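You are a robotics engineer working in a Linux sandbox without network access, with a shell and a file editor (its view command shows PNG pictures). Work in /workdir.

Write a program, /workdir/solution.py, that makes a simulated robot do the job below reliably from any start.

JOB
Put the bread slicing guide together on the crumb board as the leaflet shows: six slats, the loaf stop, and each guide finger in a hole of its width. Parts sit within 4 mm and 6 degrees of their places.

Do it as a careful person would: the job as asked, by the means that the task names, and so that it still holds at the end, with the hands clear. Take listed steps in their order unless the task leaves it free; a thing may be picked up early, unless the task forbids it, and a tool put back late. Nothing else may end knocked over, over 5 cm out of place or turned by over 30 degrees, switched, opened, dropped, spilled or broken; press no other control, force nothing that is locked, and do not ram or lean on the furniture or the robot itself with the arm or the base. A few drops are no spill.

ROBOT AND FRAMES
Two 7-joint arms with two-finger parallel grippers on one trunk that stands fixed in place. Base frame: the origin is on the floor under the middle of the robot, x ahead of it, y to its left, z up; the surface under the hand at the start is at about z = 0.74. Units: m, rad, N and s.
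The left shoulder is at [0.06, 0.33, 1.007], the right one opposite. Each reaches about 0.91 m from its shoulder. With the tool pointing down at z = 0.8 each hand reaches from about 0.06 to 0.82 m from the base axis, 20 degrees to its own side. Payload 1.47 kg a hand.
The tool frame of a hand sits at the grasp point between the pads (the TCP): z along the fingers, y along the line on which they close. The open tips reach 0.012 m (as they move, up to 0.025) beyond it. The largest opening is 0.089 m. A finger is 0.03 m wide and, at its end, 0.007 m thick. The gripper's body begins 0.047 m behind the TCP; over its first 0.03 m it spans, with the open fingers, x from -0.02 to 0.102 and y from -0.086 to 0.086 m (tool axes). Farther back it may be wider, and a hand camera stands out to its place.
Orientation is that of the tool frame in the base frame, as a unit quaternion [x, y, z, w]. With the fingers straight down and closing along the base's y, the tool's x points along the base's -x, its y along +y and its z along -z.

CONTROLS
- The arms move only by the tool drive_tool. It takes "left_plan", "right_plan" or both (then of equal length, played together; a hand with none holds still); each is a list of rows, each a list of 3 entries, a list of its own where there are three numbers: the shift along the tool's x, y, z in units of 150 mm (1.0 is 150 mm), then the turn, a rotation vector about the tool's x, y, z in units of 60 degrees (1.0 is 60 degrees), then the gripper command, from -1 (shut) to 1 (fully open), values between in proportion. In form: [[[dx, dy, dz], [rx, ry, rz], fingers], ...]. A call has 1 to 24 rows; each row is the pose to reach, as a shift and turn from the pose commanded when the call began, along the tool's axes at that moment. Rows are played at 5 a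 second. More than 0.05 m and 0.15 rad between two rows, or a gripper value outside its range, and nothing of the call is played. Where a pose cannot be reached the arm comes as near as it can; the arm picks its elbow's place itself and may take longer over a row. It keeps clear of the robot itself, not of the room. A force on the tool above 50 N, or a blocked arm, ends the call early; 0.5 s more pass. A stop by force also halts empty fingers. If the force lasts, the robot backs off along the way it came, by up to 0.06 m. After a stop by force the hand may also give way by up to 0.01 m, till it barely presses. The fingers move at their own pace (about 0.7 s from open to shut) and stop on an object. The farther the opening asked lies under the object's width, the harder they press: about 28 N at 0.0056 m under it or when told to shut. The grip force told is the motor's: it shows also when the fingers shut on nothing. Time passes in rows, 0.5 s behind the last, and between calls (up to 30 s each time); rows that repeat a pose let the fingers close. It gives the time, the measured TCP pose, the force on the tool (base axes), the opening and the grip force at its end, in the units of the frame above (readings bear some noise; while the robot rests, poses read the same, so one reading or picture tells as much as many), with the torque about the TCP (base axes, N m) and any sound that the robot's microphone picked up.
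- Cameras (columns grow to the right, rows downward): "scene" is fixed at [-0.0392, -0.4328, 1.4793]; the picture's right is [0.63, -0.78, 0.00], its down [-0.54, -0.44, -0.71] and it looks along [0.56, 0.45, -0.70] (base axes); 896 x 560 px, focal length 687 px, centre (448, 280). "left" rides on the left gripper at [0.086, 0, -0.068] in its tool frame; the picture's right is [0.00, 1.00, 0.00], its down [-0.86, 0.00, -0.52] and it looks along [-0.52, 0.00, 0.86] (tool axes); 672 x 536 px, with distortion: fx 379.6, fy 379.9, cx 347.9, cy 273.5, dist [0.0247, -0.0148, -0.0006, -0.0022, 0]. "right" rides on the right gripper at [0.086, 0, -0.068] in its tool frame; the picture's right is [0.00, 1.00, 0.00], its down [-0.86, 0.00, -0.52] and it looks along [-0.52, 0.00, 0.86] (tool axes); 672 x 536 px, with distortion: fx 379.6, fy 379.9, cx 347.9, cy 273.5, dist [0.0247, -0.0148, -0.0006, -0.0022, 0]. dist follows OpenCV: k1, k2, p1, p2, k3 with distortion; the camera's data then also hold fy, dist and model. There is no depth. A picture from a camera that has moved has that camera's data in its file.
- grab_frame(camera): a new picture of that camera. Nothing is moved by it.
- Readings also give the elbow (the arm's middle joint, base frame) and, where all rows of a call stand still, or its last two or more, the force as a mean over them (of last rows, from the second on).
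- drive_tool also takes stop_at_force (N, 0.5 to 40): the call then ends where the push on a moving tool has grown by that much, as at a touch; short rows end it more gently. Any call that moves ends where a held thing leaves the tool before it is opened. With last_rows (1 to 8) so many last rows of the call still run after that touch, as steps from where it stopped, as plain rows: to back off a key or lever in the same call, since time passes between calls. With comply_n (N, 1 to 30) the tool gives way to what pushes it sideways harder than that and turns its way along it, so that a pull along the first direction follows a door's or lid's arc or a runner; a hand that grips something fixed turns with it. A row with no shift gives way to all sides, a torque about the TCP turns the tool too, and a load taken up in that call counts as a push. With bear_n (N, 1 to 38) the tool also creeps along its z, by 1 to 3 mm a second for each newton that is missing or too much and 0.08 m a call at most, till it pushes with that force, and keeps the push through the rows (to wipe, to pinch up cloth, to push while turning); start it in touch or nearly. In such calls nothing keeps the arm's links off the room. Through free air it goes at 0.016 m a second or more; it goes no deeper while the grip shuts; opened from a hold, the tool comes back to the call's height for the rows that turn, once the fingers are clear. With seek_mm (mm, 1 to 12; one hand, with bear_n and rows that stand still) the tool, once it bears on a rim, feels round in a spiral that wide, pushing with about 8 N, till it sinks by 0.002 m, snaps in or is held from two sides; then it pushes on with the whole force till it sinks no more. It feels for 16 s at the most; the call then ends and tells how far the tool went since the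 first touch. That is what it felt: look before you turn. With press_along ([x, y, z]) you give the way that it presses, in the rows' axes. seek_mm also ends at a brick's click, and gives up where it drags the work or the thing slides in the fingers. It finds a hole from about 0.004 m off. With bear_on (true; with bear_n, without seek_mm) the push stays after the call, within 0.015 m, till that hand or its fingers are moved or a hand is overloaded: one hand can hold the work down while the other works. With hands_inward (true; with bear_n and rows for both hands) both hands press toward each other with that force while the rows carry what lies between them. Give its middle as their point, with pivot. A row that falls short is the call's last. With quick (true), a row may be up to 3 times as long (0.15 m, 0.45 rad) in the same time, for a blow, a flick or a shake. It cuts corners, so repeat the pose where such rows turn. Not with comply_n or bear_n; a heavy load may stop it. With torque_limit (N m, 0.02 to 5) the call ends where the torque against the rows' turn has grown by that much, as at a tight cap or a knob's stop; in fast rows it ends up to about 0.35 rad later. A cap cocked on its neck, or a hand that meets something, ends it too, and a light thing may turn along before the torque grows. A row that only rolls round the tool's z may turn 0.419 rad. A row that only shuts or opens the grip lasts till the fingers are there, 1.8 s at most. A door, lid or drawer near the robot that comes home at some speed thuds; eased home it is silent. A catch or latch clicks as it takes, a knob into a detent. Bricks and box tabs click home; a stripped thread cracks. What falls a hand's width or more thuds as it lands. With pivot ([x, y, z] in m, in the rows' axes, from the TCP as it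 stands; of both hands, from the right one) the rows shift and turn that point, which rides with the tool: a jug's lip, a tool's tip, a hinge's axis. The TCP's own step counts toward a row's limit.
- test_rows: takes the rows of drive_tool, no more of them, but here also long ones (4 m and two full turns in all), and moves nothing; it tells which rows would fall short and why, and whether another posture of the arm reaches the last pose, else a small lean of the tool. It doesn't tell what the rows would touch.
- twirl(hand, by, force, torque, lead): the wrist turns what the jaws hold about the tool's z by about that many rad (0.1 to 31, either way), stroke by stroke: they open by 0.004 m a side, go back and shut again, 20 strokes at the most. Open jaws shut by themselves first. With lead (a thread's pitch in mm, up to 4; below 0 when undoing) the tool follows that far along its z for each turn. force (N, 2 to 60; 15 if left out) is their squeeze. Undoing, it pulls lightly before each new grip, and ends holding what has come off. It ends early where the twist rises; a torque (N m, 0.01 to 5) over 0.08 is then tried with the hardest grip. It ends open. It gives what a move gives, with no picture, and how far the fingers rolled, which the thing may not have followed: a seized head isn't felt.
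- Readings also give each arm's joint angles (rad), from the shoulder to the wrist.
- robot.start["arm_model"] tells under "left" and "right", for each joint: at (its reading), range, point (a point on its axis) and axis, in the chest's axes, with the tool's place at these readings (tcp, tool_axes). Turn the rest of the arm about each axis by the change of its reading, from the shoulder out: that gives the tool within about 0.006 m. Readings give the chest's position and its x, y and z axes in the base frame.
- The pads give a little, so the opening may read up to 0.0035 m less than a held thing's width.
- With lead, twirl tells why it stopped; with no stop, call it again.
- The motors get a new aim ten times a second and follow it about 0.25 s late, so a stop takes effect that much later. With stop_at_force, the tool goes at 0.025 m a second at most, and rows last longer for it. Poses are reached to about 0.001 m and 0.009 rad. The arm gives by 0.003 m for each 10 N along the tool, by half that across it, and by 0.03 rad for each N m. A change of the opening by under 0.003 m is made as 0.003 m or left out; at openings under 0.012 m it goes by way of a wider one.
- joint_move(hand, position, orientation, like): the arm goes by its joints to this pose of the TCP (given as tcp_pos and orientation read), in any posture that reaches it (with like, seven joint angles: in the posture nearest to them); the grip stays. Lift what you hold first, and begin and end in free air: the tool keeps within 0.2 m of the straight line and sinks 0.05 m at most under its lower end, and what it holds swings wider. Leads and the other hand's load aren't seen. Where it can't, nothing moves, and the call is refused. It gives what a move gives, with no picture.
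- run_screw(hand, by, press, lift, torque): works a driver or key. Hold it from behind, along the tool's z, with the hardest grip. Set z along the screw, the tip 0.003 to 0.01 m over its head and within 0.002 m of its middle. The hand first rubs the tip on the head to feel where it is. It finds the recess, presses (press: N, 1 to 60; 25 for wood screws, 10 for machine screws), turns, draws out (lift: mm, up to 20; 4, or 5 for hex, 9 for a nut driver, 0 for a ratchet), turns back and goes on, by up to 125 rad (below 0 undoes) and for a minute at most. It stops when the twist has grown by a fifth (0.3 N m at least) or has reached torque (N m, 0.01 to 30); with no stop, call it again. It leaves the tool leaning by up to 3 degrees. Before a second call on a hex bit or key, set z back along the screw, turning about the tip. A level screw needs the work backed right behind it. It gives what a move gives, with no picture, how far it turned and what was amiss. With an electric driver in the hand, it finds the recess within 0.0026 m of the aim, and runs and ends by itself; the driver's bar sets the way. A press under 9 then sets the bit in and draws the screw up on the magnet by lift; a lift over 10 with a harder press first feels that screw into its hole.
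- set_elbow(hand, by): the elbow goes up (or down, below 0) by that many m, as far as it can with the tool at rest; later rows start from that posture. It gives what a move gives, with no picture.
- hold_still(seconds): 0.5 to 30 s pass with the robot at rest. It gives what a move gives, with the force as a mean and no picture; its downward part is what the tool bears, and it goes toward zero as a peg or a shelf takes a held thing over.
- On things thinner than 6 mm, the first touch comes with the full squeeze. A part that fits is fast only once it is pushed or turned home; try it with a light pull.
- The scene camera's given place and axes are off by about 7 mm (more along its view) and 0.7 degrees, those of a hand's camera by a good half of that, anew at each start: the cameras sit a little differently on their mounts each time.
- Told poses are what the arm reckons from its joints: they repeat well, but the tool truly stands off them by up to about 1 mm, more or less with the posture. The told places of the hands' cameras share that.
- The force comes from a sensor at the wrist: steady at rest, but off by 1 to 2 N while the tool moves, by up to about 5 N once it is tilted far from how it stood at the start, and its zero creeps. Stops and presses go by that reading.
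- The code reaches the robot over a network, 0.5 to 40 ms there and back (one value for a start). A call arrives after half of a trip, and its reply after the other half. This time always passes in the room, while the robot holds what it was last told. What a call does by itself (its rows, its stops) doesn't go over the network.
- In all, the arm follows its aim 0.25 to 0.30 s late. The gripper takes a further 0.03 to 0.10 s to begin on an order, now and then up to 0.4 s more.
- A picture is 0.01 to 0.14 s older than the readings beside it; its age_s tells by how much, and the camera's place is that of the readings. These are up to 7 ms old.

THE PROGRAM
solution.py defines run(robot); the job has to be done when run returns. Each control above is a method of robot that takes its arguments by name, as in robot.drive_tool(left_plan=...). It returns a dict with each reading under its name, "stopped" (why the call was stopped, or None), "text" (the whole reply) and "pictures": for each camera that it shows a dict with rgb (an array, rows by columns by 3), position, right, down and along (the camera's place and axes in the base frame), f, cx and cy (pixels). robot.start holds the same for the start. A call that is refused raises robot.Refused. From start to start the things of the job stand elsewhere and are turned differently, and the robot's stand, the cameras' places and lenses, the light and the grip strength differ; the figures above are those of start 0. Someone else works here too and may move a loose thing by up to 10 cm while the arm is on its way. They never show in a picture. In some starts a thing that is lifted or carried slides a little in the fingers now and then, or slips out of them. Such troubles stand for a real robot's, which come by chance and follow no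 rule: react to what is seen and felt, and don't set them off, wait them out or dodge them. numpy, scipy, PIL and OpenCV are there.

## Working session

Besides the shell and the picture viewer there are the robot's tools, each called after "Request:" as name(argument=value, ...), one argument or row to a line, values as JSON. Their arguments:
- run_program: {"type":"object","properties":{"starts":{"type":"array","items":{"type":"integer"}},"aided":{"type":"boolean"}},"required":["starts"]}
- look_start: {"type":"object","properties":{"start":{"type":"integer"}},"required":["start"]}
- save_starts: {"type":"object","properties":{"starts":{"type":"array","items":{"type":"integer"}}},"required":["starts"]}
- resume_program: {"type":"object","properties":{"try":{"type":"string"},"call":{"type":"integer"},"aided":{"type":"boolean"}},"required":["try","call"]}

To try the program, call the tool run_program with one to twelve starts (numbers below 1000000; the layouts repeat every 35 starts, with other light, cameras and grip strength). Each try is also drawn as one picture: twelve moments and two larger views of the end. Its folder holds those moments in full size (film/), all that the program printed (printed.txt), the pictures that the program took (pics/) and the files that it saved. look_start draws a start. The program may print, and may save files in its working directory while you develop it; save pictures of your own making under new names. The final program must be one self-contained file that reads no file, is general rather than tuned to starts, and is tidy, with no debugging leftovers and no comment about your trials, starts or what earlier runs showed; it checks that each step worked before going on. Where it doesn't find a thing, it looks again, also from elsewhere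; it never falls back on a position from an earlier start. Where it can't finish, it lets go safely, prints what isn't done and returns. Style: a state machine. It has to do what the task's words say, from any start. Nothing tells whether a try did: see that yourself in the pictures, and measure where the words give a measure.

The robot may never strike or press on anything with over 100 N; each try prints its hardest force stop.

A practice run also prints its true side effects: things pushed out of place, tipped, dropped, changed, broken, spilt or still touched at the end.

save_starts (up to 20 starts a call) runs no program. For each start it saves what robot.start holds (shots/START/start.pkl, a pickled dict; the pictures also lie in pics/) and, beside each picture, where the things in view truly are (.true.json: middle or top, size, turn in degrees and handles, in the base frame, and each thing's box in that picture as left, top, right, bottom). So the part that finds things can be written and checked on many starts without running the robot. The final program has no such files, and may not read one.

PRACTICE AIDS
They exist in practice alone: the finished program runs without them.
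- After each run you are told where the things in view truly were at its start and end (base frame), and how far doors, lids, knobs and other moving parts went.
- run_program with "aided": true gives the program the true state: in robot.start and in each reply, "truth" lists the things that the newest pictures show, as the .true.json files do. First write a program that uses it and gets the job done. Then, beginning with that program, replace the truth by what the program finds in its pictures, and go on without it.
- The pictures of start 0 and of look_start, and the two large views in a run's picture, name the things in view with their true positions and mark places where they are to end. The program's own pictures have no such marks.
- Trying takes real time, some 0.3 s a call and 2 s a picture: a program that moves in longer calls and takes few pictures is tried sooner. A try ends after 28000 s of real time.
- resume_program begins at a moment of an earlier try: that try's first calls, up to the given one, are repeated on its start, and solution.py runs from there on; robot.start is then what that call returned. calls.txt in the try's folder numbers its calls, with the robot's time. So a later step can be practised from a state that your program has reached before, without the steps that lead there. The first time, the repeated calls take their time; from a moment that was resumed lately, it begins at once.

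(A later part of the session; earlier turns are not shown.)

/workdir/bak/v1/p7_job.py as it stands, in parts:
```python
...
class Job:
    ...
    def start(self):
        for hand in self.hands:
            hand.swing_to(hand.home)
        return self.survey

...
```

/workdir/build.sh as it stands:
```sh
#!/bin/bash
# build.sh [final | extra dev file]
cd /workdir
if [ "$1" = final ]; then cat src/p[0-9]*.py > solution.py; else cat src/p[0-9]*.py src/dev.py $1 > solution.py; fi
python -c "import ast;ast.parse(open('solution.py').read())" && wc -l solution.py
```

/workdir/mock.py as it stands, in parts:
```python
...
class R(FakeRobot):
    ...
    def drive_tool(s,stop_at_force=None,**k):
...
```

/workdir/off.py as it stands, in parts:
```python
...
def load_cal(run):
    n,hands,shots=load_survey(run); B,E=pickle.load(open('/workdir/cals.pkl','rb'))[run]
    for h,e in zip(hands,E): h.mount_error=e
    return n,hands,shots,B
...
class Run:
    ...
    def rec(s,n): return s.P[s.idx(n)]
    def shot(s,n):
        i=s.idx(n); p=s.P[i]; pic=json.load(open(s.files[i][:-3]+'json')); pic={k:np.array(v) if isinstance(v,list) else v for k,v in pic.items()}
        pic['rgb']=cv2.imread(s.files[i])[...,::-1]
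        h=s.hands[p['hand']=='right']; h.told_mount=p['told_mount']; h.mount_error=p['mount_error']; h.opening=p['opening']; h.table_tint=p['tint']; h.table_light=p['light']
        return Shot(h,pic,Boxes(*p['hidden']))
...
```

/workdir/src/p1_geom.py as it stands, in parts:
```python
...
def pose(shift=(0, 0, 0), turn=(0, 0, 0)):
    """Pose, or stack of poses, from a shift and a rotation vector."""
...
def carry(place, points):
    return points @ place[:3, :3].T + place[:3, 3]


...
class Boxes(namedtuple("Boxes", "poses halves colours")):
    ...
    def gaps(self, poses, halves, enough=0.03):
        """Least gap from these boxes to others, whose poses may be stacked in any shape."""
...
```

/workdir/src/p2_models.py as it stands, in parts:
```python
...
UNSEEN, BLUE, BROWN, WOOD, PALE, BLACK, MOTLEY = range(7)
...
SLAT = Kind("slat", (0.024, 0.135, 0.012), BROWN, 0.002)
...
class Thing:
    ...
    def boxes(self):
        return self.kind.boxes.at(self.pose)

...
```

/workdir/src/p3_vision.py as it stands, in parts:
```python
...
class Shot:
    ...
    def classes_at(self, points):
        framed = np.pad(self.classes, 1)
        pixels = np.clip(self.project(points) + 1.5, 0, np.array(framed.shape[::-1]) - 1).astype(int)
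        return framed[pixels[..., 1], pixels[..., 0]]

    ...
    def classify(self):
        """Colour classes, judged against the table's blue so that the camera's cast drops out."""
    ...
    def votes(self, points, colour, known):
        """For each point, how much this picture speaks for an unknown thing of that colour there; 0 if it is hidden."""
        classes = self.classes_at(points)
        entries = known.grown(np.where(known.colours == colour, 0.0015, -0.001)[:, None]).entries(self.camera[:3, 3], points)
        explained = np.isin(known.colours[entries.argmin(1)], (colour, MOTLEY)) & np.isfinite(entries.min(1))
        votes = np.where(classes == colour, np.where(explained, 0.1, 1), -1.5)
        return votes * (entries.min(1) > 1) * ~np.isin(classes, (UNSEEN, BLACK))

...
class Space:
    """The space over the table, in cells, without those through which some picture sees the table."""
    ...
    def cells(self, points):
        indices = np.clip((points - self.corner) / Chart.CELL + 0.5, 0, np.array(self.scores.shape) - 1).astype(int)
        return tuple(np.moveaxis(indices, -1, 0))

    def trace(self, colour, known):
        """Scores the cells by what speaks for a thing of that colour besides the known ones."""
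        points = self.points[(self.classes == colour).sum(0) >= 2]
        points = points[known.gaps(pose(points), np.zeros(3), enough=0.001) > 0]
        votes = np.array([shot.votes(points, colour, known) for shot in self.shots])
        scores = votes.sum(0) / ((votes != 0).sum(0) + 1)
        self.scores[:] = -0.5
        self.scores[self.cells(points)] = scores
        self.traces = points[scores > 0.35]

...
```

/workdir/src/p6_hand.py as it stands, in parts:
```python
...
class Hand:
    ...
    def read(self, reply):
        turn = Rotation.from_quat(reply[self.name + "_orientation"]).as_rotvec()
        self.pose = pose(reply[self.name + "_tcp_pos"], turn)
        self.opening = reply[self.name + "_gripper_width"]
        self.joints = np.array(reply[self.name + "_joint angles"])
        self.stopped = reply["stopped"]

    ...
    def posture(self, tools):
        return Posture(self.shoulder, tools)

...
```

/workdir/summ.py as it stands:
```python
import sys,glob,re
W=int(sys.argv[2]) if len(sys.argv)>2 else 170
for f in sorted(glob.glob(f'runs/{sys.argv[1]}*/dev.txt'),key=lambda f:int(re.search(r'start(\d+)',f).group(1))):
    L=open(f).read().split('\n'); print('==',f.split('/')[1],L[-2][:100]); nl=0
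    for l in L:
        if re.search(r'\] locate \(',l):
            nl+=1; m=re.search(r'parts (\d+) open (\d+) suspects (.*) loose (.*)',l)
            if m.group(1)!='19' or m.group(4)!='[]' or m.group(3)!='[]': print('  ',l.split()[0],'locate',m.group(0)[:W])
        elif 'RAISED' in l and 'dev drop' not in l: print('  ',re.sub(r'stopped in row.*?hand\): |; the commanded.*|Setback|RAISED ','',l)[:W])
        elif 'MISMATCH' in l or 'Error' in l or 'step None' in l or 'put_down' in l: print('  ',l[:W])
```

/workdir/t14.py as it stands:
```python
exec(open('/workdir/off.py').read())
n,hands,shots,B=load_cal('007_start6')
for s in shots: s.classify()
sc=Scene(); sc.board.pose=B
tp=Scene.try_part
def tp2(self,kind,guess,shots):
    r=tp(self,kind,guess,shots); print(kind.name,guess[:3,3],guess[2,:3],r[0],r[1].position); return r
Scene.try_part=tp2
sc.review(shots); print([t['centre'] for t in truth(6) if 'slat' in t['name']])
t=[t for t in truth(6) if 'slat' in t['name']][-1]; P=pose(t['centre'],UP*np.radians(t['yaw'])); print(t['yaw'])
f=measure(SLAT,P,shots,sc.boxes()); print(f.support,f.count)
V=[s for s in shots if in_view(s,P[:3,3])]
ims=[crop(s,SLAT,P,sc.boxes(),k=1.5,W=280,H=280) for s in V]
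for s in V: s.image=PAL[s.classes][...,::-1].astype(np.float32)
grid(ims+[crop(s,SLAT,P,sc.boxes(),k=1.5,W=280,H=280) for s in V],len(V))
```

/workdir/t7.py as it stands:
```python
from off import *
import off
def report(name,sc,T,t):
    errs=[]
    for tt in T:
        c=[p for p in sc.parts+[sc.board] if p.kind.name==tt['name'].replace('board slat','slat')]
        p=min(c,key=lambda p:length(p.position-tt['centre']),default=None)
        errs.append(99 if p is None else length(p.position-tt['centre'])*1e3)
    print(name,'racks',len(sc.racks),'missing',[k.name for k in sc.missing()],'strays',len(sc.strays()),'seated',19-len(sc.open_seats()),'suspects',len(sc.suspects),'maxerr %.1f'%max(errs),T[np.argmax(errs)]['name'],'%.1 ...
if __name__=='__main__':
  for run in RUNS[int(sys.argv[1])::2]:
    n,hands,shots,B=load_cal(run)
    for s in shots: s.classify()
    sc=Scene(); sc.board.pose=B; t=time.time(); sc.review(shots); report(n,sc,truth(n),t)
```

View /workdir/pics/r.png

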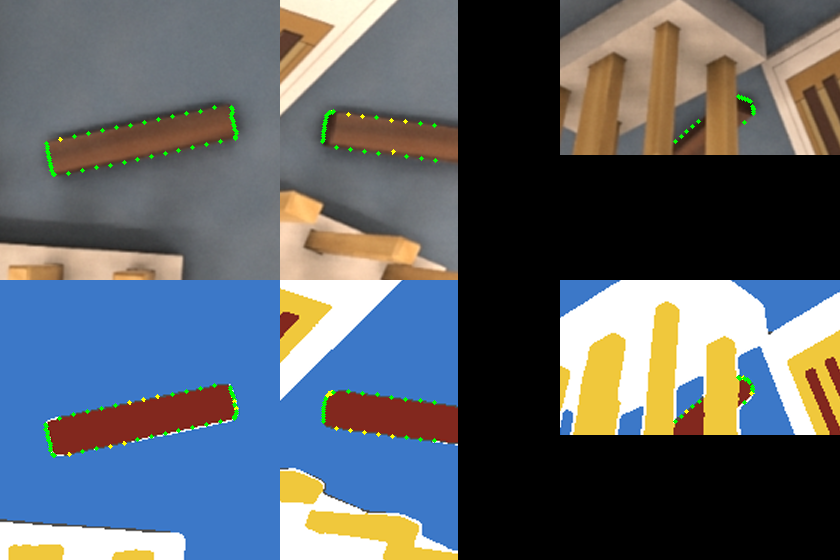

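```bash
cd /workdir && cat >> t14.py <<'EOF'
n,hands,shots,B=load_cal('007_start6')
for s in shots: s.classify()
pts=carry(P,SLAT.core)[::2]
for s in shots:
    c=s.classes_at(pts)
    if c.any(): print(c,s.votes(pts,BROWN,sc.boxes()))
sp=Space(sc.chart); sp.trace(BROWN,sc.boxes()); print(sp.scores[sp.cells(pts)], len(sp.traces))
print(sc.chart.near_table[sp.cells(pts)[:2]], sc.fixtures[0].pose[:3,3])
EOF
python t14.py | tail -12
```

```text
11.0
0.95264116575592 116.22222222222223
[0 0 0 0 0 0 0 0 0 0 0 2 0 0 0 0 0 0 0 0 0 0 0 2 0 0 0 0 0 0 0 0 0 0 0 2] [-0. -0. -0. -0. -0. -0. -0. -0. -0. -0. -0.  1. -0. -0. -0. -0. -0. -0. -0. -0. -0. -0. -0.  1. -0. -0. -0. -0. -0. -0. -0. -0. -0. -0. -0.  1.]
[0 0 0 0 0 0 0 0 3 2 2 2 0 0 0 0 0 0 0 0 0 0 2 2 0 0 0 0 0 0 0 0 0 0 0 2] [-0. -0. -0. -0. -0. -0. -0. -0. -0.  1.  1.  1. -0. -0. -0. -0. -0. -0. -0. -0. -0. -0.  1.  1. -0. -0. -0. -0. -0. -0. -0. -0. -0. -0. -0.  1.]
[2 2 2 2 2 2 2 2 2 2 2 2 2 2 2 2 2 2 2 2 2 2 2 2 2 2 2 2 2 2 2 2 2 2 2 2] [1. 1. 1. 1. 1. 1. 1. 1. 1. 1. 1. 1. 1. 1. 1. 1. 1. 1. 1. 1. 1. 1. 1. 1. 1. 1. 1. 1. 1. 1. 1. 1. 1. 1. 1. 1.]
[0 0 0 2 2 2 2 2 2 2 2 2 0 0 0 2 2 2 2 2 2 2 2 2 0 0 0 0 2 2 2 2 2 2 2 2] [-0. -0. -0.  1.  1.  1.  1.  1.  1.  1.  1.  1. -0. -0. -0.  1.  1.  1.  1.  1.  1.  1.  1.  1. -0. -0. -0. -0.  1.  1.  1.  1.  1.  1.  1.  1.]
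[0 0 0 0 0 0 0 0 2 2 2 2 0 0 0 0 0 0 0 0 0 0 0 0 0 0 0 0 0 0 0 0 0 0 0 0] [-0. -0. -0. -0. -0. -0. -0. -0.  1.  1.  1.  1. -0. -0. -0. -0. -0. -0. -0. -0. -0. -0. -0. -0. -0. -0. -0. -0. -0. -0. -0. -0. -0. -0. -0. -0.]
[0 0 3 2 2 2 2 2 3 3 3 3 0 0 0 2 2 2 2 3 3 3 3 2 0 0 0 2 2 3 3 3 3 3 2 2] [-0.  -0.  -0.   1.   1.   1.   1.   1.  -0.  -0.  -0.  -0.  -0.  -0.  -0.   1.   1.   1.   1.  -0.  -0.  -0.  -0.   1.  -0.  -0.  -0.   1.   1.  -1.5 -0.  -0.  -0.
 -0.   1.   1. ]
[-0.5    -0.5    -0.5     0.75    0.75    0.75    0.75    0.125   0.75    0.8     0.8    -0.5    -0.5    -0.5     0.6667  0.75    0.75    0.75    0.125   0.6667  0.6667
  0.6667  0.75    0.4167 -0.5    -0.5    -0.5     0.75    0.75    0.125   0.6667  0.6667  0.6667  0.125   0.8     0.8   ] 1755
[1. 1. 1. 1. 1. 1. 1. 1. 1. 1. 1. 1. 1. 1. 1. 1. 1. 1. 1. 1. 1. 1. 1. 1. 1. 1. 1. 1. 1. 1. 1. 1. 1. 1. 1. 1.] [ 0.91   -0.0583  0.74  ]
```

```bash
cd /workdir && python - <<'EOF'
p='/workdir/src/p3_vision.py'; s=open(p).read()
s=s.replace('''        points = self.points[(self.classes == colour).sum(0) >= 2]
        points = points[known.gaps(pose(points), np.zeros(3), enough=0.001) > 0]
''','''        counts = (self.classes == colour).sum(0)
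        points = self.points[counts >= 2]
        points = points[known.gaps(pose(points), np.zeros(3), enough=0.001) > 0]
''').replace('''        self.scores[:] = -0.5
''','''        self.scores[:] = -0.5
        self.scores[self.cells(self.points[(counts == 1) & ((self.classes != UNSEEN).sum(0) == 1)])] = 0.3
''')
open(p,'w').write(s)
EOF
(python t7.py 0 > o0.txt 2>&1 &  python t7.py 1 > o1.txt 2>&1; wait); cat o0.txt o1.txt; ./build.sh
```

```text
1 racks 2 missing [] strays 0 seated 0 suspects 0 maxerr 0.9 medium guide finger 17.4 s
5 racks 2 missing [] strays 0 seated 0 suspects 0 maxerr 1.0 crumb board 16.5 s
11 racks 2 missing [] strays 0 seated 0 suspects 0 maxerr 0.8 wide guide finger 14.8 s
16 racks 2 missing [] strays 0 seated 0 suspects 0 maxerr 1.4 medium guide finger 13.4 s
26 racks 2 missing [] strays 0 seated 0 suspects 0 maxerr 1.7 medium guide finger 17.4 s
33 racks 2 missing [] strays 0 seated 0 suspects 0 maxerr 0.8 board slat 17.0 s
3 racks 2 missing [] strays 0 seated 0 suspects 0 maxerr 1.1 narrow guide finger 19.4 s
6 racks 2 missing [] strays 1 seated 0 suspects 0 maxerr 76.4 board slat 16.9 s
14 racks 2 missing [] strays 0 seated 0 suspects 0 maxerr 1.0 board slat 14.9 s
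19 racks 2 missing [] strays 0 seated 0 suspects 0 maxerr 1.0 narrow guide finger 14.2 s
29 racks 2 missing [] strays 0 seated 0 suspects 0 maxerr 0.9 narrow guide finger 15.4 s
23 racks 2 missing [] strays 0 seated 0 suspects 0 maxerr 1.1 wide guide finger 16.1 s
1824 solution.py
```

Request:
run_program(
  starts=[3,7,11,13,27,9],
  aided=true,
)

```text
start 3: the program ran to its end; ended at 1896 s after 1361 calls; force stops 0; side effects: none; picture: runs/011_start3/film.png
truly, at the start (base frame, m): crumb board middle [0.588, -0.014, 0.756], turned -90.0 degrees; board slat middle [0.401, -0.021, 0.746], turned 160.0 degrees; board slat middle [0.402, -0.201, 0.746], turned 171.0 degrees; board slat middle [0.478, 0.288, 0.746], turned -90.0 degrees; board slat middle [0.488, -0.25, 0.746], turned -12.0 degrees; board slat middle [0.525, 0.422, 0.746], turned 14.0 degrees; board slat middle [0.547, -0.253, 0.746], turned 0.0 degrees; loaf stop middle [0.719, 0.055, 0.78], turned 2.0 degrees; narrow guide finger middle [0.712, -0.304, 0.798], turned -83.0 degrees; narrow guide finger middle [0.65, -0.251, 0.798], turned -83.0 degrees; medium guide finger middle [0.705, -0.245, 0.798], turned -83.0 degrees; medium guide finger middle [0.72, -0.364, 0.798], turned -83.0 degrees; wide guide finger middle [0.664, -0.371, 0.798], turned -83.0 degrees; wide guide finger middle [0.657, -0.311, 0.798], turned -83.0 degrees; narrow guide finger middle [0.675, 0.255, 0.798], turned -86.0 degrees; narrow guide finger middle [0.731, 0.258, 0.798], turned -86.0 degrees
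truly, at the end (base frame, m): crumb board middle [0.588, -0.014, 0.756], turned -90.0 degrees; board slat middle [0.588, -0.004, 0.766], turned -90.0 degrees; board slat middle [0.588, -0.043, 0.766], turned -90.0 degrees; board slat middle [0.588, 0.074, 0.766], turned -90.0 degrees; board slat middle [0.589, -0.082, 0.766], turned -90.0 degrees; board slat middle [0.588, 0.035, 0.766], turned -90.0 degrees; board slat middle [0.589, -0.121, 0.766], turned -89.0 degrees; loaf stop middle [0.588, 0.105, 0.79], turned 90.0 degrees; narrow guide finger middle [0.508, 0.087, 0.802], turned -180.0 degrees; narrow guide finger middle [0.507, 0.071, 0.802], turned 180.0 degrees; medium guide finger middle [0.508, 0.03, 0.802], turned -90.0 degrees; medium guide finger middle [0.508, 0.051, 0.802], turned -90.0 degrees; wide guide finger middle [0.668, 0.004, 0.802], turned -90.0 degrees; wide guide finger middle [0.668, -0.026, 0.802], turned 90.0 degrees; narrow guide finger middle [0.668, 0.071, 0.802], turned -180.0 degrees; narrow guide finger middle [0.667, 0.087, 0.802], turned -180.0 degrees
grip: the jaws did not close on the slat
align: the right hand did not get there: it fell short
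carry: the right hand did not get there: it fell short
align: the right hand did not get there: it fell short
carry: the wide guide finger cannot be brought into its seat
not found yet: slat
not found yet: slat
not found yet: slat
grip: the hand met something on its way to the wide guide finger
choose: no way was found to bring the next part to its seat
The slicing guide is put together.

start 7: the program ran to its end; ended at 1224 s after 927 calls; force stops 0; side effects: none; picture: runs/011_start7/film.png
truly, at the start (base frame, m): crumb board middle [0.53, 0.093, 0.756], turned 149.0 degrees; board slat middle [0.507, 0.51, 0.746], turned 112.0 degrees; board slat middle [0.427, -0.191, 0.746], turned 147.0 degrees; board slat middle [0.466, 0.354, 0.746], turned -25.0 degrees; board slat middle [0.531, -0.184, 0.746], turned -160.0 degrees; board slat middle [0.565, 0.365, 0.746], turned -22.0 degrees; board slat middle [0.794, -0.215, 0.746], turned 146.0 degrees; loaf stop middle [0.734, 0.002, 0.78], turned 9.0 degrees; narrow guide finger middle [0.672, -0.209, 0.798], turned -88.0 degrees; narrow guide finger middle [0.614, -0.151, 0.798], turned -88.0 degrees; medium guide finger middle [0.67, -0.149, 0.798], turned -88.0 degrees; medium guide finger middle [0.675, -0.269, 0.798], turned -88.0 degrees; wide guide finger middle [0.619, -0.271, 0.798], turned -88.0 degrees; wide guide finger middle [0.616, -0.211, 0.798], turned -88.0 degrees; narrow guide finger middle [0.713, 0.303, 0.798], turned -83.0 degrees; narrow guide finger middle [0.768, 0.309, 0.798], turned -83.0 degrees
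truly, at the end (base frame, m): crumb board middle [0.53, 0.093, 0.756], turned 149.0 degrees; board slat middle [0.505, 0.108, 0.766], turned 149.0 degrees; board slat middle [0.439, 0.148, 0.766], turned 149.0 degrees; board slat middle [0.539, 0.088, 0.766], turned -31.0 degrees; board slat middle [0.606, 0.047, 0.766], turned 149.0 degrees; board slat middle [0.572, 0.068, 0.766], turned 149.0 degrees; board slat middle [0.472, 0.128, 0.766], turned 149.0 degrees; loaf stop middle [0.632, 0.031, 0.79], turned -31.0 degrees; narrow guide finger middle [0.562, -0.019, 0.802], turned -31.0 degrees; narrow guide finger middle [0.575, -0.028, 0.802], turned 149.0 degrees; medium guide finger middle [0.526, 0.002, 0.802], turned -31.0 degrees; medium guide finger middle [0.545, -0.009, 0.802], turned -31.0 degrees; wide guide finger middle [0.504, 0.016, 0.802], turned -31.0 degrees; wide guide finger middle [0.478, 0.031, 0.802], turned 149.0 degrees; narrow guide finger middle [0.644, 0.117, 0.802], turned -121.0 degrees; narrow guide finger middle [0.658, 0.109, 0.802], turned -121.0 degrees
carry: the left hand did not get there: stopped in row 3 (left hand): the held thing left the tool; the commanded pose is now the measured one
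carry: the left hand did not get there: stopped in row 3 (left hand): the held thing left the tool; the commanded pose is now the measured one
The slicing guide is put together.

start 11: the program ran to its end; ended at 1380 s after 1013 calls; force stops 0; side effects: none; picture: runs/011_start11/film.png
truly, at the start (base frame, m): crumb board middle [0.645, -0.054, 0.756], turned -91.0 degrees; board slat middle [0.486, 0.266, 0.746], turned -23.0 degrees; board slat middle [0.441, -0.25, 0.746], turned 179.0 degrees; board slat middle [0.477, 0.036, 0.746], turned 179.0 degrees; board slat middle [0.536, -0.303, 0.746], turned 170.0 degrees; board slat middle [0.789, 0.177, 0.746], turned -14.0 degrees; board slat middle [0.64, -0.372, 0.746], turned 178.0 degrees; loaf stop middle [0.787, -0.034, 0.78], turned 16.0 degrees; narrow guide finger middle [0.782, -0.359, 0.798], turned -103.0 degrees; narrow guide finger middle [0.741, -0.288, 0.798], turned -103.0 degrees; medium guide finger middle [0.796, -0.301, 0.798], turned -103.0 degrees; medium guide finger middle [0.768, -0.418, 0.798], turned -103.0 degrees; wide guide finger middle [0.714, -0.405, 0.798], turned -103.0 degrees; wide guide finger middle [0.727, -0.346, 0.798], turned -103.0 degrees; narrow guide finger middle [0.648, 0.157, 0.798], turned -64.0 degrees; narrow guide finger middle [0.698, 0.182, 0.798], turned -64.0 degrees
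truly, at the end (base frame, m): crumb board middle [0.645, -0.054, 0.756], turned -91.0 degrees; board slat middle [0.646, -0.005, 0.766], turned 90.0 degrees; board slat middle [0.646, -0.044, 0.766], turned 89.0 degrees; board slat middle [0.646, 0.034, 0.766], turned -91.0 degrees; board slat middle [0.645, -0.082, 0.766], turned 90.0 degrees; board slat middle [0.644, -0.16, 0.766], turned 89.0 degrees; board slat middle [0.645, -0.122, 0.766], turned -91.0 degrees; loaf stop middle [0.647, 0.066, 0.79], turned 89.0 degrees; narrow guide finger middle [0.567, 0.048, 0.802], turned -91.0 degrees; narrow guide finger middle [0.566, 0.032, 0.802], turned 179.0 degrees; medium guide finger middle [0.726, -0.01, 0.802], turned -91.0 degrees; medium guide finger middle [0.566, 0.013, 0.802], turned 90.0 degrees; wide guide finger middle [0.725, -0.067, 0.802], turned 90.0 degrees; wide guide finger middle [0.726, -0.036, 0.802], turned -91.0 degrees; narrow guide finger middle [0.727, 0.046, 0.802], turned 90.0 degrees; narrow guide finger middle [0.726, 0.03, 0.802], turned -91.0 degrees
carry: the slat cannot be made out in the hand
carry: the right hand did not get there: stopped in row 8 (right hand): the held thing left the tool; the commanded pose is now the measured one
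carry: no place was found for the narrow guide finger in the right hand
carry: no clear way was found for the right hand
carry: no clear way was found for the right hand
carry: the narrow guide finger cannot be brought into its seat
The slicing guide is put together.

start 13: the program ran to its end; ended at 1221 s after 996 calls; force stops 0; side effects: none; picture: runs/011_start13/film.png
truly, at the start (base frame, m): crumb board middle [0.592, 0.059, 0.756], turned -100.0 degrees; board slat middle [0.418, 0.181, 0.746], turned -178.0 degrees; board slat middle [0.495, -0.169, 0.746], turned -112.0 degrees; board slat middle [0.5, 0.321, 0.746], turned -11.0 degrees; board slat middle [0.488, -0.273, 0.746], turned 101.0 degrees; board slat middle [0.577, 0.319, 0.746], turned -176.0 degrees; board slat middle [0.626, -0.364, 0.746], turned -99.0 degrees; loaf stop middle [0.739, 0.053, 0.78], turned 3.0 degrees; narrow guide finger middle [0.697, -0.218, 0.798], turned -91.0 degrees; narrow guide finger middle [0.643, -0.157, 0.798], turned -91.0 degrees; medium guide finger middle [0.699, -0.158, 0.798], turned -91.0 degrees; medium guide finger middle [0.696, -0.278, 0.798], turned -91.0 degrees; wide guide finger middle [0.64, -0.277, 0.798], turned -91.0 degrees; wide guide finger middle [0.641, -0.217, 0.798], turned -91.0 degrees; narrow guide finger middle [0.658, 0.26, 0.798], turned -84.0 degrees; narrow guide finger middle [0.714, 0.265, 0.798], turned -84.0 degrees
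truly, at the end (base frame, m): crumb board middle [0.592, 0.059, 0.756], turned -100.0 degrees; board slat middle [0.609, 0.145, 0.766], turned -100.0 degrees; board slat middle [0.601, 0.108, 0.766], turned 80.0 degrees; board slat middle [0.573, -0.046, 0.766], turned 80.0 degrees; board slat middle [0.58, -0.008, 0.766], turned 79.0 degrees; board slat middle [0.587, 0.03, 0.766], turned -100.0 degrees; board slat middle [0.594, 0.069, 0.766], turned -101.0 degrees; loaf stop middle [0.614, 0.176, 0.79], turned 80.0 degrees; narrow guide finger middle [0.529, 0.157, 0.802], turned 80.0 degrees; narrow guide finger middle [0.532, 0.173, 0.802], turned -100.0 degrees; medium guide finger middle [0.521, 0.117, 0.802], turned 80.0 degrees; medium guide finger middle [0.526, 0.139, 0.802], turned 79.0 degrees; wide guide finger middle [0.517, 0.091, 0.802], turned 80.0 degrees; wide guide finger middle [0.511, 0.062, 0.802], turned -100.0 degrees; narrow guide finger middle [0.689, 0.144, 0.802], turned 170.0 degrees; narrow guide finger middle [0.687, 0.129, 0.802], turned -10.0 degrees
carry: the loaf stop cannot be brought into its seat
carry: the crumb board is not where it was
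grip: the narrow guide finger did not come along: None
The slicing guide is put together.

start 27: the program ran to its end; ended at 1303 s after 1009 calls; force stops 0; side effects: none; picture: runs/011_start27/film.png
truly, at the start (base frame, m): crumb board middle [0.595, 0.053, 0.756], turned -122.0 degrees; board slat middle [0.472, 0.42, 0.746], turned 171.0 degrees; board slat middle [0.499, -0.343, 0.746], turned -172.0 degrees; board slat middle [0.544, 0.353, 0.746], turned 2.0 degrees; board slat middle [0.555, -0.198, 0.746], turned 3.0 degrees; board slat middle [0.596, 0.318, 0.746], turned -1.0 degrees; board slat middle [0.636, -0.268, 0.746], turned 10.0 degrees; loaf stop middle [0.778, -0.024, 0.78], turned -2.0 degrees; narrow guide finger middle [0.786, -0.223, 0.798], turned -89.0 degrees; narrow guide finger middle [0.729, -0.164, 0.798], turned -89.0 degrees; medium guide finger middle [0.785, -0.163, 0.798], turned -89.0 degrees; medium guide finger middle [0.788, -0.283, 0.798], turned -89.0 degrees; wide guide finger middle [0.732, -0.284, 0.798], turned -89.0 degrees; wide guide finger middle [0.73, -0.224, 0.798], turned -89.0 degrees; narrow guide finger middle [0.655, 0.276, 0.798], turned -94.0 degrees; narrow guide finger middle [0.711, 0.272, 0.798], turned -94.0 degrees
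truly, at the end (base frame, m): crumb board middle [0.595, 0.053, 0.756], turned -122.0 degrees; board slat middle [0.621, 0.094, 0.766], turned -122.0 degrees; board slat middle [0.6, 0.062, 0.766], turned -122.0 degrees; board slat middle [0.559, -0.005, 0.766], turned 58.0 degrees; board slat middle [0.538, -0.038, 0.766], turned 58.0 degrees; board slat middle [0.641, 0.127, 0.766], turned 58.0 degrees; board slat middle [0.58, 0.028, 0.766], turned 58.0 degrees; loaf stop middle [0.658, 0.153, 0.79], turned 58.0 degrees; narrow guide finger middle [0.58, 0.181, 0.802], turned -32.0 degrees; narrow guide finger middle [0.572, 0.167, 0.802], turned -32.0 degrees; medium guide finger middle [0.562, 0.151, 0.802], turned -122.0 degrees; medium guide finger middle [0.55, 0.132, 0.802], turned 58.0 degrees; wide guide finger middle [0.657, 0.0, 0.802], turned -122.0 degrees; wide guide finger middle [0.521, 0.085, 0.802], turned -122.0 degrees; narrow guide finger middle [0.716, 0.096, 0.802], turned -122.0 degrees; narrow guide finger middle [0.708, 0.082, 0.802], turned -32.0 degrees
approach: the slat is not where it was
carry: the left hand did not get there: stopped in row 6 (left hand): the held thing left the tool; the commanded pose is now the measured one
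approach: no clear way was found for the left hand
The slicing guide is put together.

start 9: the program ran to its end; ended at 891 s after 718 calls; force stops 0; side effects: none; picture: runs/011_start9/film.png
truly, at the start (base frame, m): crumb board middle [0.56, 0.066, 0.756], turned -88.0 degrees; board slat middle [0.433, 0.334, 0.746], turned -55.0 degrees; board slat middle [0.384, -0.092, 0.746], turned -46.0 degrees; board slat middle [0.393, 0.08, 0.746], turned -15.0 degrees; board slat middle [0.494, -0.248, 0.746], turned -25.0 degrees; board slat middle [0.591, 0.513, 0.746], turned -139.0 degrees; board slat middle [0.789, -0.272, 0.746], turned -20.0 degrees; loaf stop middle [0.685, 0.053, 0.78], turned 3.0 degrees; narrow guide finger middle [0.653, -0.272, 0.798], turned -94.0 degrees; narrow guide finger middle [0.602, -0.208, 0.798], turned -94.0 degrees; medium guide finger middle [0.658, -0.213, 0.798], turned -94.0 degrees; medium guide finger middle [0.648, -0.332, 0.798], turned -94.0 degrees; wide guide finger middle [0.592, -0.328, 0.798], turned -94.0 degrees; wide guide finger middle [0.597, -0.268, 0.798], turned -94.0 degrees; narrow guide finger middle [0.551, 0.264, 0.798], turned -89.0 degrees; narrow guide finger middle [0.607, 0.265, 0.798], turned -89.0 degrees
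truly, at the end (base frame, m): crumb board middle [0.56, 0.066, 0.756], turned -88.0 degrees; board slat middle [0.56, 0.076, 0.766], turned 92.0 degrees; board slat middle [0.563, -0.002, 0.766], turned -88.0 degrees; board slat middle [0.561, 0.037, 0.766], turned 92.0 degrees; board slat middle [0.558, 0.115, 0.766], turned 92.0 degrees; board slat middle [0.557, 0.154, 0.766], turned 92.0 degrees; board slat middle [0.565, -0.041, 0.766], turned 92.0 degrees; loaf stop middle [0.555, 0.185, 0.79], turned 92.0 degrees; narrow guide finger middle [0.476, 0.164, 0.802], turned -88.0 degrees; narrow guide finger middle [0.476, 0.147, 0.802], turned -87.0 degrees; medium guide finger middle [0.479, 0.106, 0.802], turned 92.0 degrees; medium guide finger middle [0.478, 0.128, 0.802], turned -88.0 degrees; wide guide finger middle [0.48, 0.08, 0.802], turned 93.0 degrees; wide guide finger middle [0.481, 0.05, 0.802], turned -88.0 degrees; narrow guide finger middle [0.636, 0.17, 0.802], turned 92.0 degrees; narrow guide finger middle [0.637, 0.154, 0.802], turned -177.0 degrees
The slicing guide is put together.
```

```bash
cd /workdir; mkdir -p bak/v2 && cp -r src bak/v2/; python summ.py 011 210
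```

```text
== 011_start3 [1361 1896s] report (0.0) open 0
   [206 269s] grip ('the jaws did not close on the slat')
   [482 613s] align ('the right hand did not get there: it fell short')
   [484 616s] carry ('the right hand did not get there: it fell short')
   [489 620s] align ('the right hand did not get there: it fell short')
   [490 621s] carry ('the wide guide finger cannot be brought into its seat')
   [494 628s] put_down (0.1) 
   [549 702s]   T MISMATCH 39.1 board slat [0.588, -0.004, 0.766] yaw -90.0 tilt 0
   [549 702s]   T MISMATCH 38.5 board slat [0.588, -0.043, 0.766] yaw -90.0 tilt 0
   [549 locate parts 17 open 12 suspects [[0.587, -0.001, 0.772], [0.583, -0.045, 0.774]] loose ['wide guide finger [0.668, -0.033, 0.786] up[-1.0, 0.02, 0.0]', 'wide guide finger [0.606, -0.037, 0.778] up[-0.05, 1.0, -0.01]'
   [613 809s]   T MISMATCH 38.9 board slat [0.588, -0.004, 0.766] yaw -90.0 tilt 0
   [613 809s]   T MISMATCH 38.5 board slat [0.588, -0.043, 0.766] yaw -90.0 tilt 0
   [613 locate parts 17 open 12 suspects [[0.593, -0.002, 0.774], [0.584, -0.045, 0.773]] loose ['wide guide finger [0.668, -0.034, 0.784] up[-1.0, 0.02, -0.0]', 'wide guide finger [0.605, -0.037, 0.778] up[0.05, 1.0, -0.01]'
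   [677 929s]   T MISMATCH 39.0 board slat [0.588, -0.004, 0.766] yaw -90.0 tilt 0
   [677 929s]   T MISMATCH 38.5 board slat [0.588, -0.043, 0.766] yaw -90.0 tilt 0
   [677 locate parts 17 open 12 suspects [[0.588, -0.001, 0.771], [0.583, -0.045, 0.773]] loose ['wide guide finger [0.671, -0.034, 0.785] up[0.97, -0.23, 0.0]', 'wide guide finger [0.605, -0.037, 0.778] up[0.03, 1.0, -0.02]'
   [741 1040s]   T MISMATCH 38.9 board slat [0.588, -0.004, 0.766] yaw -90.0 tilt 0
   [741 1040s]   T MISMATCH 38.6 board slat [0.588, -0.043, 0.766] yaw -90.0 tilt 0
   [741 locate parts 17 open 12 suspects [[0.588, 0.001, 0.761], [0.594, -0.044, 0.772], [0.594, -0.003, 0.773]] loose ['wide guide finger [0.668, -0.034, 0.785] up[-1.0, 0.05, -0.0]', 'wide guide finger [0.606, -0.037, 0.777
   [741 1040s] choose (0.3) right wide guide finger [0.668, -0.034, 0.785] up[-1.0, 0.05, -0.0] -> step None [480.0, 200.0, 2] lean 60 cost 0.96 open 72 grasp [-21.58   0.    51.95] skew 0
   [770 1095s] choose (0.1) right wide guide finger [0.606, -0.037, 0.777] up[0.04, 1.0, -0.01] -> step None [560.0, 200.0, 2] lean 50 cost 1.08 open 35 grasp [ 0.   15.04 53.97] skew 0
   [781 1111s] grip ('the hand met something on its way to the wide guide finger')
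   [858 1230s]   T MISMATCH 38.5 board slat [0.588, -0.043, 0.766] yaw -90.0 tilt 0
   [858 locate parts 18 open 11 suspects [[0.594, -0.043, 0.771]] loose ['wide guide finger [0.481, 0.202, 0.793] up[-0.0, 0.0, -1.0]', 'wide guide finger [0.605, -0.037, 0.778] up[0.02, 1.0, 0.01]']
   [858 1230s] choose (0.1) right wide guide finger [0.605, -0.037, 0.778] up[0.02, 1.0, 0.01] -> step None [560.0, 200.0, 2] lean 30 cost 2.05 open 56 grasp [ 0.   22.43 55.52] skew 0
   [891 1300s] choose ('no way was found to bring the next part to its seat')
   [952 locate parts 19 open 10 suspects [] loose ['wide guide finger [0.56, 0.201, 0.793] up[-0.0, -0.0, 1.0]', 'wide guide finger [0.481, 0.202, 0.793] up[0.0, 0.0, 1.0]']
== 011_start7 [927 1224s] report (0.0) open 0
   [105 148s] carry ('the left hand did not get there: the held thing left the tool
   [179 252s] carry ('the left hand did not get there: the held thing left the tool
   [235 locate parts 19 open 18 suspects [] loose ['slat [0.441, -0.2, 0.752] up[1.0, 0.0, -0.0]']
   [359 488s] choose (126.5) right slat [0.441, -0.2, 0.752] up[1.0, 0.0, -0.0] -> step None [480.0, -88.0, 0] lean 40 cost 0.43 open 32 grasp [28.42 -0.    0.  ] skew 0
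== 011_start9 [718 891s] report (0.0) open 0
== 011_start11 [1013 1380s] report (0.0) open 0
   [247 313s] carry ('the slat cannot be made out in the hand')
   [251 322s] put_down (0.0) 
   [676 861s] choose (0.6) right medium guide finger [0.768, -0.418, 0.798] up[0.0, 0.0, 1.0] -> step None [520.0, -40.0, 2] lean 10 cost 0.42 open 38 grasp [ 0.    4.34 53.72] skew 0
   [792 1003s] carry ('the right hand did not get there: the held thing left the tool
   [848 locate parts 19 open 1 suspects [] loose ['narrow guide finger [0.655, -0.273, 0.746] up[-0.0, 1.0, 0.0]']
   [848 1077s] choose (4.9) right narrow guide finger [0.655, -0.273, 0.746] up[-0.0, 1.0, 0.0] -> step None [520.0, -40.0, 2] lean 50 cost 1.78 open 72 grasp [ 0.   25.09 54.01] skew 0
   [868 1115s] carry ('no place was found for the narrow guide finger in the right hand')
   [869 1146s] carry ('no clear way was found for the right hand')
   [870 1147s] carry ('no clear way was found for the right hand')
   [871 1148s] carry ('the narrow guide finger cannot be brought into its seat')
   [874 1183s] put_down (34.2) 
   [929 locate parts 19 open 1 suspects [] loose ['narrow guide finger [0.519, -0.04, 0.792] up[0.0, -0.0, 1.0]']
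== 011_start13 [996 1221s] report (0.0) open 0
   [386 448s] carry ('the loaf stop cannot be brought into its seat')
   [391 457s] put_down (0.0) 
   [826 1002s] carry ('the crumb board is not where it was')
   [856 1040s] grip ('the narrow guide finger did not come along: None')
== 011_start27 [1009 1303s] report (0.0) open 0
   [95 138s] approach ('the slat is not where it was')
   [234 320s] carry ('the left hand did not get there: the held thing left the tool
   [414 555s] approach ('no clear way was found for the left hand')
   [754 976s] choose (0.5) right medium guide finger [0.788, -0.283, 0.799] up[0.0, -0.0, 1.0] -> step None [520.0, -160.0, 2] lean 10 cost 0.46 open 38 grasp [ 0.    4.34 53.72] skew 0
   [823 1062s] choose (1.1) right medium guide finger [0.785, -0.164, 0.798] up[0.0, -0.0, 1.0] -> step None [520.0, -160.0, 2] lean 10 cost 0.52 open 38 grasp [-0.   -4.34 53.72] skew 0
```

```bash
cd /workdir && show(){ awk -v a=$2 -v b=$3 '{n=substr($1,2)+0; if(n>=a&&n<=b) print}' runs/$1/dev.txt | cut -c1-${4:-200}; }; declare -f show > show.sh; show 011_start3 188 207; echo; show 011_start3 455 495 330
```

```text
[190 250s]   shows 1.00
[190 250s] release (0.1) 
[190 250s] choose (0.2) right slat [0.547, -0.253, 0.746] up[-0.0, -0.0, -1.0] -> step 2 [68.0, 0.0, 2] lean 10 cost 1.00 open 54 grasp [-0.   -4.33 24.64] skew 0
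[194 256s]   measure slat [ 0.88  0.14 -0.01  0.    0.   -0.18] support 0.90 of 28
[194 256s]   shows 1.00
[197 259s]   measure slat [-0.2  -0.12 -0.28  0.04 -0.   -0.  ] support 0.99 of 31
[197 259s]   shows 1.00
[197 259s] approach (0.1) 
[206 269s] grip RAISED Setback('the jaws did not close on the slat')
[207 270s] recover (0.0) 

[457 581s]   shows 1.00
[457 581s] release (0.1) 
[460 587s] choose (0.4) right wide guide finger [0.664, -0.37, 0.798] up[-0.0, -0.0, 1.0] -> step 4 [12.0, 80.0, 2] lean 0 cost 0.30 open 32 grasp [ 6.   -0.   51.42] skew 0
[466 595s]   measure rack [ 0.08  0.32 -0.09  0.01 -0.    0.01] support 1.00 of 23
[466 595s]   measure wide guide finger [ 0.05 -0.05 -0.07  0.02  0.01 -0.03] support 0.95 of 37
[466 595s]   shows 1.00
[468 596s]   measure wide guide finger [ 0.16 -0.03 -0.1  -0.    0.02  0.04] support 0.95 of 37
[468 596s]   shows 1.00
[468 596s] approach (0.1) 
[477 607s] grip (0.0) width 12.0 joints off [-0.01  0.    0.02 -0.   -0.01  0.    0.01]
[480 611s]   T held [ 5.78 -0.59 50.19] believed [ 6.   -0.   51.42] tilt 0
[480 611s]   measure wide guide finger [ 0.06 -0.28  0.3  -0.11  0.02  0.02] support 1.00 of 21
[480 611s]   measure crumb board [ 0.48 -0.82  0.16 -0.02  0.05 -0.08] support 0.95 of 142
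[480 611s] carry (0.1) 
[482 613s] align RAISED Setback('the right hand did not get there: it fell short')
[482 613s]     time: 613.2 | left_tcp_pos: [0.463, 0.4408, 1.0586] | left_orientation: [0.955, 0.129, 0.265, -0.037] | left_force: [-0.3, 0.3, -0.3] | left_ft_torque: [-0.03, -0.07, -0.03] | left_gripper_width: 0.0199 | left_grip_force: 0.1 | left_joint angles: [-0.262, -0.599, -0.003, 2.529, -0.01, 0.668, 0.009] | left_elbow: [
[482 613s]     left [ 463.6   440.7  1058.1  -167.94  -22.69  -46.6 ] [-0.26 -0.6  -0.    2.53 -0.01  0.67  0.01] [-0.27 -0.6   0.    2.53  0.    0.67  0.01]
[482 613s]     right [ 670.6   -30.9   899.9  -126.75 -127.47   -1.26] [ 0.38  0.83  0.13  1.03 -0.09  1.28 -1.08] [ 0.45  0.82  0.    1.03  0.    1.27 -1.13]
[483 614s] recover (0.0) 
[484 616s] carry RAISED Setback('the right hand did not get there: it fell short')
[484 616s]     time: 615.5 | left_tcp_pos: [0.4634, 0.4407, 1.0582] | left_orientation: [0.955, 0.129, 0.265, -0.037] | left_force: [-0.3, 0.2, -0.1] | left_ft_torque: [-0.03, -0.05, -0.02] | left_gripper_width: 0.0199 | left_grip_force: 0.0 | left_joint angles: [-0.262, -0.599, -0.003, 2.529, -0.01, 0.668, 0.009] | left_elbow: 
[484 616s]     left [ 463.6   440.7  1058.1  -167.94  -22.69  -46.6 ] [-0.26 -0.6  -0.    2.53 -0.01  0.67  0.01] [-0.27 -0.6   0.    2.53  0.    0.67  0.01]
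[484 616s]     right [ 686.6   -65.4   960.   -126.83 -127.55    1.44] [ 0.35  0.9   0.12  0.72 -0.1   1.54 -1.14] [ 0.4   0.9   0.    0.72  0.    1.54 -1.18]
[485 616s] recover (0.0) 
[487 617s]   T held [ 5.42  0.14 49.03] believed [ 5.94 -0.28 51.12] tilt 1
[487 617s]   measure wide guide finger [ 0.74 -0.03  0.26 -0.06 -0.4  -0.01] support 1.00 of 22
[487 617s]   measure crumb board [-0.21  0.    0.13 -0.01  0.02  0.02] support 0.88 of 136
[487 617s] carry (0.1) 
[489 620s] align RAISED Setback('the right hand did not get there: it fell short')
[489 620s]     time: 619.7 | left_tcp_pos: [0.4628, 0.4407, 1.0583] | left_orientation: [0.955, 0.129, 0.265, -0.037] | left_force: [-0.4, 0.3, -0.3] | left_ft_torque: [-0.03, -0.08, -0.03] | left_gripper_width: 0.0199 | left_grip_force: 0.1 | left_joint angles: [-0.262, -0.599, -0.003, 2.529, -0.01, 0.668, 0.009] | left_elbow: 
[489 620s]     left [ 463.6   440.7  1058.1  -167.94  -22.69  -46.6 ] [-0.26 -0.6  -0.    2.53 -0.01  0.67  0.01] [-0.27 -0.6   0.    2.53  0.    0.67  0.01]
[489 620s]     right [ 669.4   -30.7   899.5  -127.01 -127.37   -1.44] [ 0.4   0.82  0.09  1.04 -0.06  1.27 -1.09] [ 0.45  0.81  0.    1.05  0.    1.26 -1.12]
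[490 621s] recover (0.0) 
[490 621s] carry RAISED Setback('the wide guide finger cannot be brought into its seat')
[491 622s] recover (0.0) 
[493 627s]   feel: off goal [  0.     0.   133.64] force [-0.1 -0.2  0.6] width 12.0
[494 628s] put_down (0.1) 
```

```bash
cd /workdir && cat > t15.py <<'EOF'
exec(open('/workdir/off.py').read())
R=Run('011_start3')
for n in (466,468,480,487):
    s=R.shot(n); h=s.hand; print(n,s.tool[:3,3],h.posture(s.tool).stretch, R.rec(n)['load'] and R.rec(n)['load'][1][:3,3])
EOF
python t15.py; sed -n 474,494p runs/011_start3/calls.txt | tr '\n' ';'
cat > solution.py <<'EOF'
def run(robot):
    print({k: v for k, v in robot.start.items() if k.startswith('right')})
    for rows in ([[[0, 0, 0], [0, 0, 0], -1]] * 2, [[[0, 0, 0.16 * k], [0, 0, 0], -1] for k in (1, 2, 3, 3)]):
        r = robot.drive_tool(right_plan=rows)
        print([l for l in r['text'].split('\n') if not l.startswith('left') and not l.startswith('chest')])
EOF
```

```text
466 [ 0.6651 -0.3767  0.8869] 0.5455434681577864 None
468 [ 0.6651 -0.3767  0.8869] 0.5455256708867706 None
480 [ 0.6874 -0.0642  0.979 ] 0.6434329432610475 [ 0.006  -0.      0.0514]
487 [ 0.689  -0.0649  0.9791] 0.6434273534081687 [ 0.0059 -0.0003  0.0511]
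474 602.8 s drive_tool;475 603.7 s drive_tool;476 605.0 s drive_tool;477 606.7 s drive_tool;478 608.3 s drive_tool;479 610.8 s drive_tool;480 610.8 s grab_frame;481 612.2 s drive_tool;482 613.2 s drive_tool;483 614.1 s drive_tool;484 615.5 s drive_tool;485 616.4 s drive_tool;486 617.3 s drive_tool;487 617.3 s grab_frame;488 618.8 s drive_tool;489 619.7 s drive_tool;490 620.6 s drive_tool;491 621.6 s drive_tool;492 623.3 s drive_tool;493 626.7 s drive_tool;494 627.8 s drive_tool;
```

Request:
resume_program(
  try="011_start3",
  call=482,
)

```text
start 3: the program ran to its end; ended at 615 s after 2 calls; force stops 1, the hardest at 60 N; side effects: guide back4 is still touched; picture: runs/012_start3/film.png
truly, at the start (base frame, m): crumb board middle [0.588, -0.014, 0.756], turned -90.0 degrees; board slat middle [0.401, -0.021, 0.746], turned 160.0 degrees; board slat middle [0.402, -0.201, 0.746], turned 171.0 degrees; board slat middle [0.478, 0.288, 0.746], turned -90.0 degrees; board slat middle [0.488, -0.25, 0.746], turned -12.0 degrees; board slat middle [0.525, 0.422, 0.746], turned 14.0 degrees; board slat middle [0.547, -0.253, 0.746], turned 0.0 degrees; loaf stop middle [0.719, 0.055, 0.78], turned 2.0 degrees; narrow guide finger middle [0.712, -0.304, 0.798], turned -83.0 degrees; narrow guide finger middle [0.65, -0.251, 0.798], turned -83.0 degrees; medium guide finger middle [0.705, -0.245, 0.798], turned -83.0 degrees; medium guide finger middle [0.72, -0.364, 0.798], turned -83.0 degrees; wide guide finger middle [0.664, -0.371, 0.798], turned -83.0 degrees; wide guide finger middle [0.657, -0.311, 0.798], turned -83.0 degrees; narrow guide finger middle [0.675, 0.255, 0.798], turned -86.0 degrees; narrow guide finger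 middle [0.731, 0.258, 0.798], turned -86.0 degrees
truly, at the end (base frame, m): crumb board middle [0.588, -0.014, 0.756], turned -90.0 degrees; board slat middle [0.588, -0.004, 0.766], turned -90.0 degrees; board slat middle [0.588, -0.043, 0.766], turned -90.0 degrees; board slat middle [0.588, 0.074, 0.766], turned -90.0 degrees; board slat middle [0.589, -0.082, 0.766], turned -90.0 degrees; board slat middle [0.588, 0.035, 0.766], turned -90.0 degrees; board slat middle [0.589, -0.121, 0.766], turned -89.0 degrees; loaf stop middle [0.588, 0.105, 0.79], turned 90.0 degrees; narrow guide finger middle [0.712, -0.304, 0.798], turned -83.0 degrees; narrow guide finger middle [0.65, -0.251, 0.798], turned -83.0 degrees; medium guide finger middle [0.705, -0.245, 0.798], turned -83.0 degrees; medium guide finger middle [0.72, -0.364, 0.798], turned -83.0 degrees; wide guide finger middle [0.674, -0.024, 0.851], turned -90.0 degrees; wide guide finger middle [0.657, -0.311, 0.798], turned -83.0 degrees; narrow guide finger middle [0.675, 0.255, 0.798], turned -86.0 degrees; narrow guide finger middle [0.731, 0.258, 0.798], turned -86.0 degrees
{'right_tcp_pos': [0.6704, -0.031, 0.9], 'right_orientation': [0.705, 0.709, 0.007, -0.002], 'right_force': [-3.1, -2.8, 21.1], 'right_ft_torque': [-0.1, 0.37, 0.02], 'right_gripper_width': 0.012, 'right_grip_force': 28.1, 'right_joint angles': [0.382, 0.829, 0.127, 1.028, -0.089, 1.278, -1.082], 'right_elbow': [0.2912, -0.2301, 1.1659], "right joints allow a turn about the tool's z of": [4.363, -2.094]}
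['time: 614.1', 'right_tcp_pos: [0.6705, -0.0307, 0.9]', 'right_orientation: [0.705, 0.709, 0.007, -0.003]', 'right_force: [-2.8, -2.6, 21.0]', 'right_mean force: [-2.95, -2.7, 21.05]', 'right_ft_torque: [-0.06, 0.33, 0.01]', 'right_gripper_width: 0.012', 'right_grip_force: 28.3', 'right_joint angles: [0.382, 0.829, 0.127, 1.028, -0.089, 1.276, -1.082]', 'right_elbow: [0.2911, -0.2299, 1.1671]', "right joints allow a turn about the tool's z of: [4.363, -2.094]"]
['time: 615.3', 'right_tcp_pos: [0.6733, -0.0274, 0.8557]', 'right_orientation: [0.705, 0.709, 0.012, -0.003]', 'right_force: [-0.8, -1.1, 3.6]', 'right_ft_torque: [-0.02, 0.06, 0.0]', 'right_gripper_width: 0.012', 'right_grip_force: 27.6', 'right_joint angles: [0.401, 0.864, 0.091, 1.094, -0.059, 1.168, -1.093]', 'right_elbow: [0.294, -0.2253, 1.158]', "right joints allow a turn about the tool's z of: [4.538, -2.094]", 'stops so far: 1, the hardest at 60 N', 'stopped in row 4 (right hand): the force on the tool passed its limit at 60 N (the readings are from after the stop); the commanded pose is now the measured one']
```

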